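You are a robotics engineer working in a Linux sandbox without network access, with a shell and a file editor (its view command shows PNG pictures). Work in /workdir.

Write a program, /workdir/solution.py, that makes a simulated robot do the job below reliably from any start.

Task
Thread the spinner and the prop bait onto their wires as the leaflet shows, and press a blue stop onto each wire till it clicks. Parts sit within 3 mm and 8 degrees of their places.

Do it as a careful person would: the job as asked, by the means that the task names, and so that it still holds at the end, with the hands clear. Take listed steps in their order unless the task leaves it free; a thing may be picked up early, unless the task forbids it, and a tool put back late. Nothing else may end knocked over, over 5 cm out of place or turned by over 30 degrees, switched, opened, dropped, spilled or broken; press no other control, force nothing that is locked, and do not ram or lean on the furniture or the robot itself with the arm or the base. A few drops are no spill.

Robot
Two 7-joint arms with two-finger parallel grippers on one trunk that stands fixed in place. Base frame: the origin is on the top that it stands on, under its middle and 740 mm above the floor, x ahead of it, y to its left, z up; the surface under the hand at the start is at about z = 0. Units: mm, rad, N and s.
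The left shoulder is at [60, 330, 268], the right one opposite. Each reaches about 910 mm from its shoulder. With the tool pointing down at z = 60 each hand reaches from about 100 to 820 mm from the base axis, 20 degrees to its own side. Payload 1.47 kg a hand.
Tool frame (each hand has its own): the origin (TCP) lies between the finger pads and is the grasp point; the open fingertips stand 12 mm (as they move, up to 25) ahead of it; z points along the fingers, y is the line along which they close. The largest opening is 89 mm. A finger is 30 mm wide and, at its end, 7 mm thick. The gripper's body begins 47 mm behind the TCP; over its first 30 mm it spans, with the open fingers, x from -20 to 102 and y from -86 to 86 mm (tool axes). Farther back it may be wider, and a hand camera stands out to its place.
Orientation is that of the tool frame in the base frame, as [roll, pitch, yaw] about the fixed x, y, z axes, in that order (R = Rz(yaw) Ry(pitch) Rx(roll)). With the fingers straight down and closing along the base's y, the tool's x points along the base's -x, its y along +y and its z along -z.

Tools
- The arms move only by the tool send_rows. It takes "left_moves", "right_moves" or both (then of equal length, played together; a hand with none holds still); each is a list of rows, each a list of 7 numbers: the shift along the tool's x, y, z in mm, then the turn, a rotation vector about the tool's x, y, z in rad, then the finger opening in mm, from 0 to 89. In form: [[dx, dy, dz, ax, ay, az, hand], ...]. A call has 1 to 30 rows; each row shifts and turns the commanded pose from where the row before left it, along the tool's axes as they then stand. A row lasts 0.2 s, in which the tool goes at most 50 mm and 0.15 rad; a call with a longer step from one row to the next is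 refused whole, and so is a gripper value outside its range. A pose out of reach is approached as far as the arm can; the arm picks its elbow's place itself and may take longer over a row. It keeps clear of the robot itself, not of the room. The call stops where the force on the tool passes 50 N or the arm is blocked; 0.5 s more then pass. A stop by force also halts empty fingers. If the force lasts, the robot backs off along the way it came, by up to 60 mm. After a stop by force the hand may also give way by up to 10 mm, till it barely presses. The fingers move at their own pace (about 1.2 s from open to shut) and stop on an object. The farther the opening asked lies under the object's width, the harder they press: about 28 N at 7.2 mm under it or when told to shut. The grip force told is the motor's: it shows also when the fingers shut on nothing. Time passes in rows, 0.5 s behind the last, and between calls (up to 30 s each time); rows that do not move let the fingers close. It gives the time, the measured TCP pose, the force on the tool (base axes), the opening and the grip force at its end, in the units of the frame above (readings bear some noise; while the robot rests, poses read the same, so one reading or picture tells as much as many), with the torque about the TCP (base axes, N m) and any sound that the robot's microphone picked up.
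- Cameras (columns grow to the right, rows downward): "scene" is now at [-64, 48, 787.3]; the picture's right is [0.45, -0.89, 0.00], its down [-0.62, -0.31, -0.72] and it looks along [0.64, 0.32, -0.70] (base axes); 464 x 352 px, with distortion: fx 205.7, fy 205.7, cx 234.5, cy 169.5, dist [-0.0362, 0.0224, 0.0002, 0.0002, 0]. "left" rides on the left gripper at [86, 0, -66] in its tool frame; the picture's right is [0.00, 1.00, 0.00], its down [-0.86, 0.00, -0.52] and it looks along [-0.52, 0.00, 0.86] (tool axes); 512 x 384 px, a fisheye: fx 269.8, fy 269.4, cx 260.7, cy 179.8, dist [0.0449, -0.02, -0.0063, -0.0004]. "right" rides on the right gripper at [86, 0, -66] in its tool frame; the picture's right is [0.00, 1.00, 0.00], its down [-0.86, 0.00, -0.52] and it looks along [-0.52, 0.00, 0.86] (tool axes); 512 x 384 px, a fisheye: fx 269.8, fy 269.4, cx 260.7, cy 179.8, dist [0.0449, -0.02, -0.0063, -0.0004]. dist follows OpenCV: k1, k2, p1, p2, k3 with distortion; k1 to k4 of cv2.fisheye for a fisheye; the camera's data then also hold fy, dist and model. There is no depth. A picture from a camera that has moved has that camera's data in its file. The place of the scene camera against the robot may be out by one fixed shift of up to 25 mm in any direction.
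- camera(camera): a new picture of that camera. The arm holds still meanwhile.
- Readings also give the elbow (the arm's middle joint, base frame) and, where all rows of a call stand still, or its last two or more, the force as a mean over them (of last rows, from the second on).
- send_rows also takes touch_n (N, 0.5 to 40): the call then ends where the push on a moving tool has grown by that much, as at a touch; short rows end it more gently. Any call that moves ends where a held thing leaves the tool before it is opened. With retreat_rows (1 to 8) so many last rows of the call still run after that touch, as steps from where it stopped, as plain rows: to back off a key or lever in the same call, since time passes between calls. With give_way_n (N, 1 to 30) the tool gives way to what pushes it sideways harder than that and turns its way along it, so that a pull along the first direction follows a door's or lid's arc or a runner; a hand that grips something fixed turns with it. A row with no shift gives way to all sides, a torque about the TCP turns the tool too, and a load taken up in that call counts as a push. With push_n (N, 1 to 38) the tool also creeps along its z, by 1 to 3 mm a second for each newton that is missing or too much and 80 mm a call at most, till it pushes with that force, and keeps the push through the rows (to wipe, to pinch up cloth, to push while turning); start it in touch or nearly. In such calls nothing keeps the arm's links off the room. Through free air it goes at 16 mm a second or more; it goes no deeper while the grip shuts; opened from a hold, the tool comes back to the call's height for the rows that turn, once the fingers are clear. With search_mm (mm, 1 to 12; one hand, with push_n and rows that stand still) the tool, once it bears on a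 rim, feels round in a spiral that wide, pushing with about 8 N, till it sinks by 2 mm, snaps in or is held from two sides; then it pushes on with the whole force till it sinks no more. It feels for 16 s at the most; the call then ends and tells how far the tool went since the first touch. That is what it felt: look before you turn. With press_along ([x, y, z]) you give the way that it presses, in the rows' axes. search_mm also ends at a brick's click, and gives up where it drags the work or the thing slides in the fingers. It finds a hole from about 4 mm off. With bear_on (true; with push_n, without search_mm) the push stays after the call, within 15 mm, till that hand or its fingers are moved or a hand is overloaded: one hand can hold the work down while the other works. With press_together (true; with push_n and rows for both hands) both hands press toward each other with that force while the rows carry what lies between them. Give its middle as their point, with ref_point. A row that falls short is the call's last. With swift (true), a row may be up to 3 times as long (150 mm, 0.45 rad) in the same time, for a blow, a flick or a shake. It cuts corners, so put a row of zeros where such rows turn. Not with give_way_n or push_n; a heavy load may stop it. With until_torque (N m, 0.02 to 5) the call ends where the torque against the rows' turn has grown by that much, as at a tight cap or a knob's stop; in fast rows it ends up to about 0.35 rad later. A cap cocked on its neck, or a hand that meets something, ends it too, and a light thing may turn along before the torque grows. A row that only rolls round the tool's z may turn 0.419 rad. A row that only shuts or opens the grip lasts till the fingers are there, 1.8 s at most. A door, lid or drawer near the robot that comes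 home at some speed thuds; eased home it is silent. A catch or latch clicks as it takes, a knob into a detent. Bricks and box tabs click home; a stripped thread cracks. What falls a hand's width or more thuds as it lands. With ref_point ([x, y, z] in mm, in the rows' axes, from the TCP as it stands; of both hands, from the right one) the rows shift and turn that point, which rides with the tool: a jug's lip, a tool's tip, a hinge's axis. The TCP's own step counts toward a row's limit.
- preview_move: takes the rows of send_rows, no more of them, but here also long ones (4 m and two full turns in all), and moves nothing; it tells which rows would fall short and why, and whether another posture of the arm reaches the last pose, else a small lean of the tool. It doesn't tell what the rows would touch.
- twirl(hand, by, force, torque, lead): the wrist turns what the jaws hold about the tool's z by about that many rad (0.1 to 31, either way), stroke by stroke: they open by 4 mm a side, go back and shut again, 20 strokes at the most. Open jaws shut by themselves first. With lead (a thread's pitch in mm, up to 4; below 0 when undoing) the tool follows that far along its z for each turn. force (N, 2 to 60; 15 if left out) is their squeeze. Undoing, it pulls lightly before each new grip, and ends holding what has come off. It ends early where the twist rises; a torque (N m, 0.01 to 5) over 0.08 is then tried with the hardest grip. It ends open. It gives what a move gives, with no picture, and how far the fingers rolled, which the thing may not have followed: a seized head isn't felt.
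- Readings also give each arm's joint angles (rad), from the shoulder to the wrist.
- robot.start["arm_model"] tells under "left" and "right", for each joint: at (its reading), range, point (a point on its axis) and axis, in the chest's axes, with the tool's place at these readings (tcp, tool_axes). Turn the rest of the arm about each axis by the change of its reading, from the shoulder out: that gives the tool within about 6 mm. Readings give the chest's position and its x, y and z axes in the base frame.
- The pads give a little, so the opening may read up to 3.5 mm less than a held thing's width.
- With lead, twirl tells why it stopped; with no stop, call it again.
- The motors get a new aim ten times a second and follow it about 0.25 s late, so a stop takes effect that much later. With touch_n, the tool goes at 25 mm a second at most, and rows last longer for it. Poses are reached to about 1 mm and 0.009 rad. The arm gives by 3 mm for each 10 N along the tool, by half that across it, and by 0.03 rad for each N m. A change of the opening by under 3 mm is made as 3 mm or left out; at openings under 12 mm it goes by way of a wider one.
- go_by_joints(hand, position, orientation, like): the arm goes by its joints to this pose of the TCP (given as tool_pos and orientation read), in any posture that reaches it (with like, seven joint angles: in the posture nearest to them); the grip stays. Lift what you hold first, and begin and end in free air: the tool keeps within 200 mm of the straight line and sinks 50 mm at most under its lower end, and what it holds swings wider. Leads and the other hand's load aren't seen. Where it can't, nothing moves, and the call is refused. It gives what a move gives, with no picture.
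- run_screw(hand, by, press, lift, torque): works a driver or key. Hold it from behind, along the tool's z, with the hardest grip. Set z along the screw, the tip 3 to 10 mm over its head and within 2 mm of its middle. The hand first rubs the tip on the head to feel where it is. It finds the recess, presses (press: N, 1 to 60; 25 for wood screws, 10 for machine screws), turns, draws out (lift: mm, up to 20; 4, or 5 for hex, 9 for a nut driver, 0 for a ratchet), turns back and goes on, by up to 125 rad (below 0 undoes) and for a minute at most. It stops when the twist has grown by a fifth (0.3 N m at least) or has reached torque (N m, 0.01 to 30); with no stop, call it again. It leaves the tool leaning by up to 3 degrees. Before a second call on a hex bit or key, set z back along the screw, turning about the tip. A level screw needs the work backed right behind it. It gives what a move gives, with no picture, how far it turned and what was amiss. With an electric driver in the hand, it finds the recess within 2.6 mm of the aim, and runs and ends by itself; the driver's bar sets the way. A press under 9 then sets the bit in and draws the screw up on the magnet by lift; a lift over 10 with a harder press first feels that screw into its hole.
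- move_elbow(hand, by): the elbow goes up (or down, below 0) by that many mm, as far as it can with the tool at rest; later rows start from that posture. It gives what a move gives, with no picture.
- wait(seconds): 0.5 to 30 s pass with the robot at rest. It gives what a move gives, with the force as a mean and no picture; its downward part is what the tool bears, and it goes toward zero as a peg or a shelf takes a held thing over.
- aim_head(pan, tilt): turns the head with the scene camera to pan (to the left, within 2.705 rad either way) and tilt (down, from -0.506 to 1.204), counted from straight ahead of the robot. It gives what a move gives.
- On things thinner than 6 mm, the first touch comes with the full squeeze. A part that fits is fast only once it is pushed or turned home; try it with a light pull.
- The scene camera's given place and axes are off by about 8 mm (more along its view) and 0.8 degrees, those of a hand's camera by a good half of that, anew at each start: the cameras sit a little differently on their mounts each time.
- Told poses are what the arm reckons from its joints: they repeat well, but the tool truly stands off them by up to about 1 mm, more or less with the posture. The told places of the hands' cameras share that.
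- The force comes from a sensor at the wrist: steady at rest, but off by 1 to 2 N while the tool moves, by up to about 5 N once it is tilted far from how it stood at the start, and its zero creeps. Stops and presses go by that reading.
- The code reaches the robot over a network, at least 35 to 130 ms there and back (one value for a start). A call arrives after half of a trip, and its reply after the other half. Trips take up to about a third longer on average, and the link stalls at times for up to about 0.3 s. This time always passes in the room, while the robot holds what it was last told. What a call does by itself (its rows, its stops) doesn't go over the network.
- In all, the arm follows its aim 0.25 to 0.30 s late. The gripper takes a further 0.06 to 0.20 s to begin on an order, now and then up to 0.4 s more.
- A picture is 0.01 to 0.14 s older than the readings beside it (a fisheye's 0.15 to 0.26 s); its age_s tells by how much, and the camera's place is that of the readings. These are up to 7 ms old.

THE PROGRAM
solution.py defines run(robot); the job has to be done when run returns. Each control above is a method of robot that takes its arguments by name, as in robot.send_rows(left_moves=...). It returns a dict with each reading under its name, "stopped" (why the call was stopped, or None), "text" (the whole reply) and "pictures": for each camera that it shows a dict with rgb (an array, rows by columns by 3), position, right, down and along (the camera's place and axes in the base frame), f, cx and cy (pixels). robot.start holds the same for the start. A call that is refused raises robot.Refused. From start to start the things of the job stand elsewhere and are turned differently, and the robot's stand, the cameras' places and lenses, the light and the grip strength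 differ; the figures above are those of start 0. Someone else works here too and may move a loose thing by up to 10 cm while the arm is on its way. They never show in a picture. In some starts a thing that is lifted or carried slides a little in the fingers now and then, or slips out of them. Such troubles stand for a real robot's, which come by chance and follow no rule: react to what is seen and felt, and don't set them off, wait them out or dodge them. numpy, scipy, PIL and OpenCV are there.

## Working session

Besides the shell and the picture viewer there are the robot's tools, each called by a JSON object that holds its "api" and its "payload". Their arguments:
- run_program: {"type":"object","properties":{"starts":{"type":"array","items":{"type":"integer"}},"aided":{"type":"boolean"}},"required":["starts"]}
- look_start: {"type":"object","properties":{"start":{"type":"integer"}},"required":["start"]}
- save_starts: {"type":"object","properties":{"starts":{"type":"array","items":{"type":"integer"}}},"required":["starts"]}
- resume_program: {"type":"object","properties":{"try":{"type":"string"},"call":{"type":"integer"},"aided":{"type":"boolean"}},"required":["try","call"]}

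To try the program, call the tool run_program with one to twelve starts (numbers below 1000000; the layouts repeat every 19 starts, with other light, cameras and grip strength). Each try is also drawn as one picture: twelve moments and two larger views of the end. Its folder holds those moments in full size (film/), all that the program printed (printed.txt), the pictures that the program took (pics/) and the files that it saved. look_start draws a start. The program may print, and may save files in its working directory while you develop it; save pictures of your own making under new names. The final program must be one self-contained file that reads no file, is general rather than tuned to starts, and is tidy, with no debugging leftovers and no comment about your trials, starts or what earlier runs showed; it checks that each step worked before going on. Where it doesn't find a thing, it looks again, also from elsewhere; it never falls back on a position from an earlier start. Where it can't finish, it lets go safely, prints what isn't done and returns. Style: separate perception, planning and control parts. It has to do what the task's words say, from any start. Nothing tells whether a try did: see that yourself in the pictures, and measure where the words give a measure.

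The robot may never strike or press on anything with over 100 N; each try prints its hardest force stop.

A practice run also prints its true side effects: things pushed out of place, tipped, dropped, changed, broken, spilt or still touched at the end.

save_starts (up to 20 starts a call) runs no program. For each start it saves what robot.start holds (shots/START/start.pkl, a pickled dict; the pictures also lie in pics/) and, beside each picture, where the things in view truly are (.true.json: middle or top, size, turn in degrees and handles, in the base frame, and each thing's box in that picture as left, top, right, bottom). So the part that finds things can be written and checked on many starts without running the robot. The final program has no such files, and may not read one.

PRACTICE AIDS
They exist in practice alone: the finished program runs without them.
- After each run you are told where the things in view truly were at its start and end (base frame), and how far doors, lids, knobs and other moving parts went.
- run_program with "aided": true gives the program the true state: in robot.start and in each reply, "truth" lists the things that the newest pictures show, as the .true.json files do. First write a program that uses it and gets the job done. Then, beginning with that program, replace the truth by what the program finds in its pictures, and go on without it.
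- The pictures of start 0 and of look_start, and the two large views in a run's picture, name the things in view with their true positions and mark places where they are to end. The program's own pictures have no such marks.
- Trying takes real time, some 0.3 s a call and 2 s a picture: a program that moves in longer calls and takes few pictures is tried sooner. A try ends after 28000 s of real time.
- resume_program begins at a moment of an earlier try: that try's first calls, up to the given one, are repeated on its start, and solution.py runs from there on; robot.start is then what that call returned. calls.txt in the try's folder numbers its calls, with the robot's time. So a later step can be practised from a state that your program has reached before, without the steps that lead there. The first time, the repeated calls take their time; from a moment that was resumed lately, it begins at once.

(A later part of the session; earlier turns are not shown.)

```bash
cd /workdir; cat src/h_find.py
```

```text
LEAST_BELIEF = 0.68


def trace(image, view, points, directions, reach, ridge=False):
    """Looks across lines for a rising edge, or for a thin line. Gives the pixels found, the normals, the contrast."""
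    pixels = view.project(points)
    tangents = unit(view.project(points + 0.1 * directions) - pixels)
    normals = np.stack([-tangents[:, 1], tangents[:, 0]], 1)
    across = np.arange(-reach - 3.5, reach + 3.6, 0.25)
    lines = pixels[:, None] + across[:, None] * normals[:, None]
    profiles = np.mean([sample(image, lines + along * tangents[:, None]) for along in (-1, 0, 1)], 0)
    if ridge:
        left, middle, right = profiles[:, :-24], profiles[:, 12:-12], profiles[:, 24:]
        response = np.linalg.norm(middle - (left + right) / 2, axis=-1) - 0.5 * np.linalg.norm(left - right, axis=-1)
    else:
        response = 4 * ndimage.gaussian_filter1d(profiles, 2, axis=1, order=1)[:, 12:-12]
    rows, peak = np.arange(len(points)), response.argmax(1)
    inner = np.clip(peak, 1, response.shape[1] - 2)
    a, b, c = (response[rows, inner + k] for k in (-1, 0, 1))
    offset = across[12:-12][inner] + 0.25 * np.clip((a - c) / (2 * (a - 2 * b + c) - 1e-9), -1, 1)
    return pixels + normals * offset[:, None], normals, np.where(peak == inner, b, 0)


@dataclass
class Trace:
    """Model points, in the holder's frame or the tool's, with where one view shows their lines to be."""
    view: View
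    points: np.ndarray
    pixels: np.ndarray
    normals: np.ndarray
    doubt: float
    on_hand: bool = False

    def misfit(self, holder_pose, mount):
        seat = mount.inverse() if self.on_hand else (self.view.tool @ mount).inverse() @ holder_pose
        return ((self.view.lens.project(seat.apply(self.points)) - self.pixels) * self.normals).sum(1) / self.doubt


def trace_fingers(view, reach):
    points, directions = finger_outline(view.opening)
    pixels, normals, contrast = trace(view.grey, view, view.tool.apply(points), directions @ view.tool.R.T, reach)
    good = contrast > 6
    return Trace(view, points[good], pixels[good], normals[good], 0.35, on_hand=True)


def trace_plate(view, holder, reach):
    """The edges of the plate's top, where its grey gives way to the wood that its sides mirror."""
    points, directions = [], []
    for axis, side in itertools.product((0, 1), (1, -1)):
        out = np.eye(3)[axis] * side
        along = np.cross(UP, out)
        spread = np.arange(6 - holder.HALF[1 - axis], holder.HALF[1 - axis] - 5, 6.0)
        points.append(out * holder.HALF[axis] + holder.TOP * UP + np.outer(spread, along))
        directions.append(np.tile(along, (len(spread), 1)))
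    points, directions = np.vstack(points), np.vstack(directions)
    world = holder.pose.apply(points)
    pixels, normals, contrast = trace(view.warmth, view, world, directions @ holder.pose.R.T, reach)
    good = (contrast > 3) & (sample(view.clear, pixels + 4 * normals) * sample(view.clear, pixels - 4 * normals) > 0.9)
    good &= sample(view.member("plain"), pixels - 3 * normals) > 0.6
    return Trace(view, points[good], pixels[good], normals[good], 0.9)


def trace_wire(view, holder, wire, bare_from, reach):
    world = holder.on_wire(wire, np.arange(wire.tip - 2, bare_from + 6, -3.0))
    if len(world):
        steps = np.linalg.norm(view.project(world + UP) - view.project(world), axis=1)
        world = world[view.sees(world) & (steps > 0.22)]
    if not len(world):
        return Trace(view, np.zeros((0, 3)), np.zeros((0, 2)), np.zeros((0, 2)), 1.0)
    pixels, normals, contrast = trace(view.rgb, view, world, np.tile(UP, (len(world), 1)), reach, ridge=True)
    good = (contrast > 9) & (sample(view.clear, pixels + 4 * normals) * sample(view.clear, pixels - 4 * normals) > 0.9)
    return Trace(view, holder.pose.local(world[good]), pixels[good], normals[good], 0.45)


def adjust(traces, holder, mount, mount_doubt):
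    """Fits the holder's place, and the camera's seat within its doubt, to the traces."""
    def poses(x):
        return (holder.pose @ flat_pose(x[:2], x[2] / 100), mount @ Pose(x[3:6], turn(x[6:] / 1000)))

    def residuals(x):
        return np.concatenate([line.misfit(*poses(x)) for line in traces] + [x / np.append([9, 9, 9], mount_doubt)])

    fit = least_squares(residuals, np.zeros(9), loss="cauchy", f_scale=1.5, max_nfev=25)
    holder_pose, mount = poses(fit.x)
    return Holder(holder_pose), mount, int((np.abs(fit.fun[:-9]) < 1.5).sum())


def seat_camera(eye, finger_views):
    """Finds where the camera sits from the fingers that it sees."""
    nowhere = Holder(flat_pose((0, 0), 0))
    start = eye.mount

    def edginess(shift):
        eye.mount = start @ Pose(np.array(shift, float), np.eye(3))
        return sum(np.minimum(trace(view.grey, view, view.tool.apply(finger_outline(view.opening)[0]),
                                    finger_outline(view.opening)[1] @ view.tool.R.T, 2.5)[2], 15).sum()
                   for view in finger_views)

    shift = max(itertools.product(range(-10, 11, 2), range(-10, 11, 2), range(-18, 19, 6)), key=edginess)
    eye.mount = start @ Pose(np.array(shift, float), np.eye(3))
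    for reach in (5, 3, 2):
        _, eye.mount, _ = adjust([trace_fingers(view, reach) for view in finger_views], nowhere, eye.mount,
                                 [8, 8, 12, 9, 9, 9])


def measure_holder(scene, views, finger_views=()):
    """Fits the holder to its edges and wires, and with views of the fingers the camera's seat as well.

    Gives the holder and the number of points that bear it out."""
    holder, eye, support = scene.holder, views[0].eye, 0
    for reach in (6, 3, 2):
        traces = [trace_plate(view, holder, reach) for view in views]
        if reach < 6:
            traces += [trace_wire(view, holder, wire, scene.stack_top(wire), reach + 0.5)
                       for view in views for wire in WIRES]
        traces += [trace_fingers(view, 2) for view in finger_views]
        holder, mount, support = adjust(traces, holder, eye.mount, [6, 6, 6, 12, 12, 12] if finger_views else [1e-3] * 6)
        if finger_views:
            eye.mount = mount
    return holder, support


def find_holder(plan, yaws):
    """The plate is a grey oblong in the wood, with two dark clamps. Which end is which is left open."""
    plain = plan.layer(lambda view: view.member("plain"), Holder.TOP)
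    x, y = Holder.HALF
    terms = [(1.0, rim_boxes(x - 8, y - 8, 0, 8)), (0.5, [(-x, x, -y, y)]), (-1.0, rim_boxes(x, y, 2, 10))]
    score, pose = plan.placements([(plain, terms)], yaws)[0]
    return Holder(pose) if score > 0.95 else None


def orient_holder(holder, views):
    """Turns the holder so that the labels lie toward its -y, and the wire that stands higher toward its x."""
    def evidence(pose):
        labels = pose.apply(np.vstack([grid_points(np.arange(x - 20, x + 20), np.arange(-32, -25), [Holder.TOP])
                                       for x in (-50, 50)]))
        stub = Holder(pose).on_wire(PROP_BAIT, np.arange(SPINNER.tip + 3, PROP_BAIT.tip - 1, 2.0))
        ink = [sample(view.ink, view.project(labels)).mean() for view in views if view.sees(labels).mean() > 0.9]
        line = [np.minimum(trace(view.rgb, view, stub, np.tile(UP, (len(stub), 1)), 1.5, True)[2], 20).mean()
                for view in views if view.sees(stub).all()]
        return np.median(ink or [0]) / 0.3, np.median(line or [0]) / 40

    turned = holder.pose @ flat_pose((0, 0), math.pi)
    return Holder(max((holder.pose, turned), key=lambda pose: sum(evidence(pose))))


def find_boards(plan):
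    """Boards are lighter than the bench and cast a shadow on it. Gives the job's own, and another job's."""
    def relief(view):
        fine = np.clip(view.light - cv2.GaussianBlur(view.light, (0, 0), 6), -0.08, 0.08)
        return fine * (1 - cv2.dilate(view.member("plain"), disc(5)))

    def oblongs(half, count):
        terms = [(sign / 2, rim_boxes(*half, *band)[pair]) for sign, band in ((1, (-6, 0)), (-1, (0, 6)))
                 for pair in (slice(0, 2), slice(2, 4))]
        found = plan.placements([(layer, terms)], np.arange(0, math.pi, 0.025), count, (230, 115))
        return [pose for score, pose in found if score > 0.05]

    layer, boards = plan.layer(relief, Board.TOP), []
    for pose in oblongs(Board.HALF, 2):
        choices = [Board(pose @ flat_pose((0, 0), yaw), pins) for yaw in (0, math.pi) for pins in Board.PATTERNS]
        boards.append(max(choices, key=lambda board: pin_evidence(board, plan.views)))
        layer[boards[-1].covers(np.dstack([plan.places, layer]), 10)] = 0
    return boards, next((OtherBoard(pose) for pose in oblongs(OtherBoard.HALF, 1)), None)


def pin_evidence(board, views):
    total = 0.0
    for place in board.pin_places(Board.TOP + 4):
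        dots = [sample(cv2.dilate(view.ink, disc(7)), view.project(place)) for view in views if view.sees(place)]
        total += min(0.3, np.median(dots or [0.1])) - 0.1
    return total


def find_leaflet(plan):
    """The leaflet's front edge parts the wood from paper with print on it."""
    plain = plan.layer(lambda view: view.member("plain"), 0)
    wood = plan.layer(lambda view: ramp(np.linalg.norm(view.chroma - WOOD_CHROMA, axis=2), 0.07, 0.04), 0)
    ink = plan.layer(lambda view: view.ink * view.member("plain"), 0)
    w = Leaflet.HALF_WIDTH
    pattern = [(plain, [(1.0, [(-w, w, 0, 12)])]),
               (wood, [(1.0, [(-w, w, -12, 0)]), (0.3, [(-w - 20, -w, 0, 10), (w, w + 20, 0, 10)])]),
               (np.minimum(cv2.blur(ink, (15, 15)), 0.05), [(12.0, [(-w, w, 30, 110)])])]
    score, pose = plan.placements(pattern, np.arange(0, 2 * math.pi, 0.03))[0]
    return Leaflet(pose) if score > 2.15 else None


def find_cloth(plan):
    """Points over any broad heap of blue cloth."""
    heap = cv2.morphologyEx((plan.layer(lambda view: view.member("blue"), 40) > 0.35).astype(np.uint8),
                            cv2.MORPH_OPEN, disc(40 / plan.cell))
    places = plan.places[::2, ::2][heap[::2, ::2] > 0]
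    return np.vstack([np.column_stack([places, np.full(len(places), z)]) for z in (45, 90)])


def find_scene(views, finger_views):
    """All but the parts; None if the holder is not in the views. Also refines the camera's seat."""
    centre = np.mean([view.camera.p for view in views], 0) + [40, 0, 0]
    fine, coarse = Plan(views, centre, 440, 2.0), Plan(views, centre, 440, 3.0)
    holder = find_holder(fine, np.arange(0, math.pi, 0.04))
    if holder is None:
        return None
    scene = Scene(holder, [], None, find_leaflet(coarse), find_cloth(coarse))
    scene.holder = orient_holder(measure_holder(scene, views)[0], views)
    scene.holder = measure_holder(scene, views, finger_views)[0]
    scene.boards, scene.other_board = find_boards(fine)
    return scene


def find_holder_again(scene, views):
    """The holder where it was or, if it has been moved, near by; None if the views do not show it."""
    if not views:
        return None
    holder, support = measure_holder(scene, views)
    DBG('support', support)
    if support < 45:
        found = find_holder(Plan(views, scene.holder.pose.p, 220, 2.0), scene.holder.yaw + np.arange(-1.5, 1.5, 0.04))
        if found:
            holder, support = measure_holder(replace(scene, holder=found), views)
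    return holder if support >= 45 else None


def hidden_for(kind, view, scene):
    """Where a view shows threaded parts, or cannot tell this kind of part from what lies behind it."""
    mask = cv2.dilate(view.outline_mask([part.pose.apply(part.kind.outline) for part in scene.threaded()]), disc(5))
    if kind.colour == "plain":
        mask = np.maximum(mask, view.shadow(scene.holder.faces + (scene.leaflet.faces if scene.leaflet else [])))
    return mask


def spots_of(kind, views, scene):
    """Places where several views agree on a blob of the part's colour and size."""
    maps = [cv2.GaussianBlur(view.member(kind.colour), (0, 0), 1.5) for view in views]
    section = ConvexHull(kind.skin[:, :2]).volume
    spots = []
    for view in views:
        mask = view.member(kind.colour) * view.clear * (1 - hidden_for(kind, view, scene))
        if scene.leaflet:
            mask *= 1 - view.shadow(scene.leaflet.faces)
        mask = cv2.morphologyEx((mask > 0.5).astype(np.uint8), cv2.MORPH_OPEN, disc(3))
        _, _, stats, centres = cv2.connectedComponentsWithStats(cv2.morphologyEx(mask, cv2.MORPH_CLOSE, disc(3)))
        for area, pixel in zip(stats[1:, cv2.CC_STAT_AREA], centres[1:]):
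            foot = view.on_level(pixel, 0)
            heights = np.arange(3, 48, 2.0)
            places = np.array([view.on_level(pixel, z) for z in heights])
            size = area / view.scale(foot) ** 2
            if not 0.2 * section < size < 5 * section or unit(view.camera.p - foot)[2] < 0.5:
                continue
            seen = np.array([other.sees(places) for other in views])
            shares = np.array([sample(share, other.project(places)) for other, share in zip(views, maps)])
            support = (shares * seen).sum(0) / (seen.sum(0) + 0.3)
            best = np.argmax(support - 0.002 * np.abs(heights - scene.ground(foot) - kind.colour_centre[2]))
            if support[best] > 0.3:
                spots.append((support[best] * min(3, seen[:, best].sum()), places[best]))
    kept = []
    for _, place in sorted(spots, key=lambda spot: -spot[0]):
        foreign = scene.other_board is not None and scene.other_board.covers(place)
        if not foreign and all(norm((place - other)[:2]) > 0.5 * kind.radius + 6 for other in kept):
            kept.append(place)
    return kept


def patches_of(kind, views, middle, scene, most=4):
    """Patches from the views that show this place best."""
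    ring = middle + kind.radius * 0.7 * np.array([heading(a) for a in np.arange(0, 6, 0.8)] + [UP * 0])
    shown = [(view.sees(ring).mean(), view) for view in views]
    shown = sorted((pair for pair in shown if pair[0] > 0.5), key=lambda pair: -pair[0] * pair[1].scale(middle))
    patches = [Patch(view, kind, middle, hidden_for(kind, view, scene)) for _, view in shown[:most]]
    return [patch for patch in patches if len(patch.pixels) > 20]


def belief(part, scene):
    """How well a fit bears out that this is the part, and that it rests on the bench or on what the job uses."""
    above = np.percentile(part.skin[:, 2] - scene.ground(part.skin), 1)
    leeway = 12.0 if part.kind is PROPELLER else 4.0
    return float(part.match / part.kind.usual_match - 0.04 * max(0.0, above - leeway, -above - 8))


def find_parts(kinds, views, scene, known=()):
    """The likeliest parts of these kinds, as many of each as it is listed, apart from those already known."""
    def taken(place, parts):
        return any(cKDTree(part.skin).query(place)[0] < 5 or norm(part.middle - place) < 11 for part in parts)

    fits = []
    for kind in dict.fromkeys(kinds):
        for place in spots_of(kind, views, scene):
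            patches = [] if taken(place, known) else patches_of(kind, views, place, scene)
            if patches:
                fits.append(fit_resting(kind, patches, place, rounds=3))
    wanted, parts = list(kinds), []
    for fit in sorted(fits, key=lambda fit: -belief(fit, scene)):
        if fit.kind in wanted and belief(fit, scene) > LEAST_BELIEF and not taken(fit.middle, parts + list(known)):
            wanted.remove(fit.kind)
            parts.append(settled(fit, scene))
    return parts


def settled(part, scene):
    """A part that stands nearly straight is set straight, and one that is nearly on a top is set on it."""
    R, sign = part.pose.R, np.sign(part.axis[2])
    if not any(part.kind.rest_tilts) and angle_between(part.axis, sign * UP) < (0.14 if part.kind.winged else 0.09):
        R = turn_onto(part.axis, sign * UP) @ R
    part = replace(part, pose=Pose(part.middle - R @ part.kind.middle, R))
    above = part.skin[:, 2].min() - scene.ground(part.middle)
    seats = [boss for board in scene.boards for boss in board.bosses_under(part.middle)]
    if not seats or part.kind is not PROPELLER:
        seats.append(0.0)
    above -= min(seats, key=lambda seat: abs(above - seat))
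    DBG('settled', part.kind.name, 'above', round(float(above), 1))
    return replace(part, pose=part.pose.shifted(-above * UP)) if -7 < above < (6.5 if part.kind is SKIRT else 4.5) else part


def find_again(part, views, scene):
    """The part from close by, if the newest view still shows it where it was."""
    centre = part.pose.apply(part.kind.colour_centre)
    places = [place for place in spots_of(part.kind, views, scene) if norm((place - centre)[:2]) < 9]
    for place in places + [centre]:
        patches = patches_of(part.kind, views, place, scene, most=len(views))
        if patches:
            fit = fit_resting(part.kind, patches, place)
            newest = [patch.agreement(fit.pose) for patch in patches if patch.view is views[-1]]
            DBG('again', fit.kind.name, fit.middle, fit.axis, round(belief(fit, scene), 2), [round(float(b / e), 2) for b, e in newest], len(patches))
            if belief(fit, scene) > LEAST_BELIEF and all(both > 0.6 * fit.kind.usual_match * either for both, either in newest):
                backward = fit.kind is STOP and bore_evidence(fit, views) < 0
                DBG('bore', round(bore_evidence(fit, views), 2)) if fit.kind is STOP else 0
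                return settled(replace(fit, pose=fit.flipped) if backward else fit, scene)
    return None


def bore_evidence(stop, views):
    """Above nil where close views show a stop's bore at its foot and none at its top; below nil if the other way."""
    total, offsets = 0.0, grid_points((-0.8, 0, 0.8), (-0.8, 0, 0.8), [0])[:, None]
    for view, (z, end) in itertools.product(views, ((0, -1), (STOP.height, 1))):
        centre = stop.pose.apply(z * UP)
        facing = end * stop.axis @ unit(view.camera.p - centre)
        if facing > 0.45 and view.scale(centre) > 0.95 and view.sees(centre):
            ring, hole = (np.log(sample(view.rgb[..., 2], view.project(stop.pose.apply(offsets + circle))) + 4)
                          for circle in (lathe((z, 3.3)), lathe((z, 0.9))))
            total -= end * facing * ((np.percentile(ring, 30, axis=1) - hole.mean(1)).max() - 0.13)
    return total


def outlines_of(shapes, pose, view):
    """Pixels along the outlines of these convex pieces, and the normals there."""
    pixels, normals = [], []
    for shape in shapes:
        hull = cv2.convexHull(view.project(pose.apply(shape)).astype(np.float32))[:, 0]
        for a, b in zip(hull, np.roll(hull, -1, 0)):
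            count = max(1, round(norm(b - a)))
            pixels.append(a + np.outer(np.arange(count) + 0.5, b - a) / count)
            normals.append(np.tile(unit(b - a)[::-1] * [1, -1], (count, 1)))
    return np.vstack(pixels), np.vstack(normals)


def contours_of(kind, pose, view):
    """The outlines of a part's pieces, and of the end that faces the camera with its bore."""
    end = 1 if pose.R[:, 2] @ (view.camera.p - pose.apply(kind.middle)) > 0 else -1
    z = kind.height * (end + 1) / 2
    rim = kind.outline[np.abs(kind.outline[:, 2] - z) < 1e-6]
    shapes = list(kind.pieces) + [mark for mark in kind.marks if kind is SKIRT] + [rim]
    if end in kind.mouths or kind is SKIRT:
        shapes += [lathe((z, MOUTH_RADIUS))] * 2
    return outlines_of(shapes, pose, view)


def edge_strength(view, pixels, normals):
    """How sharply the picture changes across these pixels; zero where the hand hides them."""
    inner, outer = pixels - 1.2 * normals, pixels + 1.2 * normals
    step = np.linalg.norm(sample(view.root_rgb, outer) - sample(view.root_rgb, inner), axis=-1)
    return (np.sqrt(np.minimum(step, 5.0)) - 0.55) * (sample(view.clear, inner) * sample(view.clear, outer) > 0.8)


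def find_slide(kind, held, pad, views):
    """How far a held part has slid across the line of sight, in the tool frame."""
    across = frame_along(pad - views[0].eye.mount.p)[:, 0]
    slides = np.arange(-11, 11.1, 0.2)
    score = -0.15 * np.abs(slides) * len(views)
    for view in views:
        pixels, normals = contours_of(kind, view.tool @ held, view)
        shifts = view.project(view.tool.apply(pad + np.outer(slides, across))) - view.project(view.tool.apply(pad))
        score += (edge_strength(view, pixels + shifts[:, None], normals) * np.abs(normals[:, 1])).sum(1)
    score = ndimage.gaussian_filter1d(score, 2.5)
    DBG_SLIDE(kind, slides, score)
    return across * slides[score.argmax()]


def find_yaw(part, views):
    """The turn of a threaded part about its wire, from the edges along its wings or round its eyes."""
    kind = part.kind
    rims = [wing[:24] for wing in kind.pieces[1:]] + [eye[10:] for eye in kind.marks]

    def edginess(yaw):
        pose, total = Pose(part.pose.p, turn(UP * yaw)), 0.0
        for view, rim in itertools.product(views, rims):
            points = pose.apply(rim)
            along = unit(view.project(np.roll(points, -1, 0)) - view.project(np.roll(points, 1, 0)))
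            strength = edge_strength(view, view.project(points), along[:, ::-1] * [1, -1])
            total += strength[np.hypot(rim[:, 0], rim[:, 1]) > 10].sum()
        return total

    if kind.winged:
        return max(np.arange(0, kind.yaw_period, 0.02), key=edginess)
    patches = [Patch(view, kind, part.middle) for view in views]
    return min(np.arange(0, kind.yaw_period, 0.04), key=lambda yaw: sum(
        np.square(patch.misfit(Pose(part.pose.p, turn(UP * yaw)))).sum() for patch in patches))


def shows(part, views):
    """Whether the part's colour fills its outline and, as grey things may lie behind a grey part, edges run along it."""
    kind, filling, edges = part.kind, [], []
    for view in views:
        patch = Patch(view, kind, part.middle)
        filling.extend(patch.colour[patch.render(part.pose, patch.blur)[0] > 0.9])
        strength = edge_strength(view, *outlines_of(kind.pieces[1:] or kind.pieces, part.pose, view))
        edges.extend(strength[strength != 0])
    DBG('shows', len(edges), len(filling) and round(float(np.mean(filling)), 2), len(edges) and round(float(np.percentile(edges, 30)), 2))
    return (len(filling) > 30 and len(edges) > 25 and np.mean(filling) > 0.5
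            and (kind.colour != "plain" or np.percentile(edges, 30) > 0.25))


def find_on_wire(kind, wire, scene, views):
    """The wire's next part, if the views show it on its seat."""
    part = scene.seated(kind, wire, scene.holder.yaw)
    views = [view for view in views if view.sees(part.middle)]
    if views and kind.yaw_period:
        part = scene.seated(kind, wire, find_yaw(part, views))
    DBG('on wire', kind.name, round(math.degrees(part.yaw)))
    return part if shows(part, views) else None
```

```bash
cd /workdir; cat src/k_kinematics.py src/l_space.py src/p_arm.py
```

```text
# ======================================================================================
# Planning
# ======================================================================================

class Kinematics:
    """One arm's chain, worked on many postures at once."""

    def __init__(self, model, chest):
        self.at = np.array(model["at"])
        self.low, self.high = np.array(model["range"]).T
        self.points = chest.apply(model["point"])
        self.axes = unit(np.array(model["axis"]) @ chest.R.T)
        axes = Rotation.from_matrix(np.array(model["tool_axes"]).T).as_matrix()
        self.tool = chest @ Pose(np.array(model["tcp"]), axes)
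        self.shoulder = self.points[0]
        self._skew = np.array([np.cross(np.eye(3), a) for a in self.axes])

    def chain(self, q):
        """Joint points (n, 7, 3), joint axes (n, 7, 3), tool places (n, 3) and tool axes (n, 3, 3)."""
        change = np.atleast_2d(q) - self.at
        R, t = np.tile(np.eye(3), (len(change), 1, 1)), np.zeros((len(change), 3))
        points, axes = [], []
        for i, K in enumerate(self._skew):
            points.append(R @ self.points[i] + t)
            axes.append(R @ self.axes[i])
            a = change[:, i, None, None]
            R = R @ (np.eye(3) + np.sin(a) * K + (1 - np.cos(a)) * (K @ K))
            t = points[-1] - R @ self.points[i]
        return np.stack(points, 1), np.stack(axes, 1), R @ self.tool.p + t, R @ self.tool.R

    def pose(self, q):
        _, _, p, R = self.chain(q)
        return Pose(p[0], R[0])

    def may_reach(self, tool, spare=0.0):
        """A quick test that rules out poses for which the arm is too short."""
        return norm(tool.p - 247 * tool.R[:, 2] - self.shoulder) < 722 + spare

    def jacobian(self, points, axes, p):
        return np.concatenate([np.cross(axes, p[:, None] - points) / 300, axes], 2).transpose(0, 2, 1)

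    def solve(self, p, R, q, rounds=40, margin=0.06):
        """Postures near q for the tool poses (p, R), and which of them get there."""
        q = np.array(np.atleast_2d(q), float)
        p, R = np.broadcast_to(p, (len(q), 3)), np.broadcast_to(R, (len(q), 3, 3))
        done = np.zeros(len(q), bool)
        for _ in range(rounds):
            live = np.flatnonzero(~done)
            if not len(live):
                break
            points, axes, tool_p, tool_R = self.chain(q[live])
            error = np.hstack([(p[live] - tool_p) / 300, rotvec_of(R[live] @ tool_R.transpose(0, 2, 1))])
            size = np.linalg.norm(error, axis=1)
            done[live] = size < 1e-3
            J = self.jacobian(points, axes, tool_p)
            damping = (1e-4 + 0.05 * size * size)[:, None, None] * np.eye(6)
            step = (J.transpose(0, 2, 1) @ np.linalg.solve(J @ J.transpose(0, 2, 1) + damping, error[..., None]))[..., 0]
            step *= np.minimum(1, 0.5 / np.maximum(np.abs(step).max(1), 1e-9))[:, None]
            q[live] = np.clip(q[live] + step, self.low + margin, self.high - margin)
        return q, done

    def dexterity(self, q):
        """The Jacobian's least singular value: near 0 the arm cannot move some way."""
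        points, axes, p, _ = self.chain(q)
        return np.linalg.svd(self.jacobian(points, axes, p), compute_uv=False)[:, -1]

    def seeds(self, place):
        """Postures to start a search from: the elbow up and swung to either side, the wrist in its several ways."""
        azimuth = azimuth_of(place - self.shoulder)
        wrists = ((0, 0.5, 0), (0, -0.6, 0), (1.5, 0.8, -1.5), (-1.5, 0.8, 1.5),
                  (0, 0.8, 2.5), (0, 0.8, -2.5), (1.5, 0.8, 1.5), (-1.5, 0.8, -1.5))
        return np.array([(swing - azimuth, 0.3, -swing, 2.0, *wrist)
                         for swing in (-1.0, -0.5, 0.0, 0.5, 1.0) for wrist in wrists])


def segment_distance(points, a, b):
    """Distances (n, m) of m points from n segments."""
    ab = (b - a)[:, None]
    ap = points[None] - a[:, None]
    along = np.clip((ap * ab).sum(-1) / np.maximum((ab * ab).sum(-1), 1e-9), 0, 1)
    return np.linalg.norm(ap - along[..., None] * ab, axis=-1)


class Space:
    """What stands on the bench, as points on its surfaces, and the room that is left for the arm."""

    PALM_MARGIN = 4.0

    def __init__(self, kinematics, points):
        self.kinematics = kinematics
        self.points = points
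        self.tree = cKDTree(points)
        self.coarse = self._thinned(points, 5.0)
        self.tall = self._thinned(points[points[:, 2] > 45], 12.0)

    @staticmethod
    def _thinned(points, cell):
        points = points[np.argsort(-points[:, 2])]
        return points[np.unique(np.floor(points / cell), axis=0, return_index=True)[1]]

    def finger_room(self, tool, opening):
        near = self.points[self.tree.query_ball_point(tool.apply([0, 0, -10]), 45 + opening / 2 + 20)]
        if not len(near):
            return 20.0
        return float(min(20.0, box_distance(tool.local(near), finger_boxes(opening)).min()))

    def palm_room(self, tool, opening):
        boxes = np.concatenate([PALM_BOXES, finger_boxes(opening)[[3, 7]]])
        room = tool.apply(box_corners(boxes).reshape(-1, 3))[:, 2].min()
        local = tool.local(self.coarse)
        near = local[(np.abs(local - [25, 0, -110]) < [110, 110, 105]).all(1)]
        if len(near):
            room = min(room, box_distance(near, boxes).min())
        return float(min(20.0, room - self.PALM_MARGIN))

    def hand_room(self, tool, opening):
        return min(self.finger_room(tool, opening), self.palm_room(tool, opening))

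    def arm_room(self, q):
        """For each posture, how far the links from the shoulder to the flange stay from everything."""
        points, axes, p, R = self.kinematics.chain(q)
        shoulder, elbow, wrist = points[:, 1], points[:, 3], points[:, 5]
        back, side = axes[:, 4], axes[:, 5]
        forearm, fork = wrist + 320 * back, wrist + 160 * back
        bow, housing = wrist + 70 * back + 52 * side, wrist + 54 * side
        head, flange = p - 250 * R[:, :, 2], p - 195 * R[:, :, 2]
        links = [(shoulder, elbow, 75), (elbow, forearm, 62), (forearm, fork, 48), (fork, wrist, 43), (fork, bow, 43),
                 (bow, housing, 43), (wrist - 16 * side, housing, 45), (wrist, head, 46), (wrist, flange, 42),
                 (head, flange, 43)]
        room = np.full(len(p), np.inf)
        for a, b, radius in links:
            room = np.minimum(room, np.minimum(a[:, 2], b[:, 2]) - radius - 20)
            if len(self.tall) and min(a[:, 2].min(), b[:, 2].min()) < self.tall[:, 2].max() + radius + 40:
                room = np.minimum(room, segment_distance(self.tall, a, b).min(1) - radius)
        return np.minimum(room, 40.0)


# ======================================================================================
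# Control
# ======================================================================================

class Slipped(Exception):
    """The part has left the fingers."""


class Unfinished(Exception):
    """A step that cannot be done."""


def reading_pose(reading, hand):
    return Pose(np.array(reading[hand + "_tool_pos"], float),
                Rotation.from_euler("xyz", reading[hand + "_orientation"]).as_matrix())


class Arm:
    """One arm with its gripper and camera. It keeps track of the commanded pose, on which all rows build."""

    def __init__(self, robot, hand):
        self.robot, self.hand, self.reading = robot, hand, robot.start
        chest = Pose(np.array(self.reading["chest position"]), np.array(self.reading["chest axes"]).T)
        self.kinematics = Kinematics(self.reading["arm_model"][hand], chest)
        self.eye = Eye()
        self.aim = self.pose
        self.asked_opening = min(89.0, self.opening)
        self.held_width = None
        self.clicked = False

    @property
    def pose(self):
        return reading_pose(self.reading, self.hand)

    @property
    def joints(self):
        return np.array(self.reading[self.hand + "_joint angles"])

    @property
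    def force(self):
        return np.array(self.reading[self.hand + "_force"])

    @property
    def opening(self):
        return float(self.reading[self.hand + "_opening"])

    def _note(self, reading):
        self.reading = reading
        self.clicked |= any(word in str(reading.get("heard")) for word in ("click", "snap"))
        DBG('heard', reading["heard"]) if reading.get("heard") else 0
        if self.held_width and (self.opening < min(self.held_width - 4.5, 7.0) or "left the tool" in str(reading["stopped"])):
            DBG('SLIPPED', self.opening, self.pose.p, reading["stopped"])
            self.held_width, self.aim = None, self.pose
            raise Slipped("the part slipped out of the fingers")

    def move(self, *goals, step=45.0, opening=None, rest=0, **guard):
        """Goes through the goals along straight lines, then rests for so many rows. True if it got there."""
        if opening is not None:
            self.asked_opening = float(np.clip(opening, 0, 89))
        rows, last = [], self.aim
        for start, goal in zip((self.aim,) + goals, goals):
            distance, angle = start.gap(goal)
            count = max(1, math.ceil(distance / step), math.ceil(angle / 0.13))
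            for pose in (start.toward(goal, (i + 1) / count) for i in range(count)):
                change, last = last.inverse() @ pose, pose
                rows.append([float(x) for x in (*change.p, *rotvec_of(change.R), self.asked_opening)])
        rows += [[0.0] * 6 + [self.asked_opening]] * rest
        for first in range(0, len(rows), 30):
            self._note(self.robot.send_rows(**{self.hand + "_moves": rows[first:first + 30]}, **guard))
            if self.reading["stopped"] or "would meet" in self.reading["text"]:
                DBG('STOPPED', self.reading["stopped"]) if not guard else 0
                self.aim = self.pose
                return False
        distance, angle = self.pose.gap(last)
        self.aim = Pose(self.pose.p, last.R) if "give_way_n" in guard else last
        DBG('short', round(distance, 1), round(angle, 2)) if (distance > 3 or angle > 0.04) else 0
        return distance < (7 if "give_way_n" in guard else 3) and angle < 0.04

    def shift(self, by, **how):
        return self.move(self.aim.shifted(by), **how)

    def place(self, goal, step=10.0):
        """Moves, and then makes up for what the fingertips fall short."""
        self.move(goal, step=step, rest=2)
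        for _ in range(2):
            pose = self.pose
            miss = goal.apply(PAD_POINT) - pose.apply(PAD_POINT)
            if (norm(miss) < 0.55 and goal.gap(pose)[1] < 0.012) or norm(miss) > 6:
                break
            self.move(goal @ pose.inverse() @ self.aim, rest=2)
        return self.pose.gap(goal)[0] < 2

    def grip(self, opening):
        self.held_width = None
        self.move(self.aim, opening=opening)

    def hold(self, least, most):
        """Shuts the fingers. True if they stop on something of such a width; from then on its loss is noticed."""
        self.grip(0)
        if least < self.opening < most:
            self.held_width = self.opening
        return self.held_width is not None

    def swing(self, goal, posture):
        """Goes by the joints. True if it got there."""
        try:
            self._note(self.robot.go_by_joints(
                hand=self.hand, position=[float(x) for x in goal.p], like=[float(x) for x in posture],
                orientation=roll_pitch_yaw(goal.R)))
        except self.robot.Refused:
            DBG('refused', goal.p, posture, self.joints)
            return False
        distance, angle = self.pose.gap(goal)
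        self.aim = self.pose if self.reading["stopped"] else goal
        DBG('swing off', distance, angle, posture, self.joints) if distance > 4 or np.abs(posture - self.joints).max() > 0.4 else 0
        return distance < 8 and angle < 0.06

    def look(self):
        """A view from where the arm rests."""
        picture = self.robot.camera(camera=self.hand)["pictures"][self.hand]
        view = View(picture, self.pose, self.opening, self.eye)
        DBG_VIEW(view)
        return view
```

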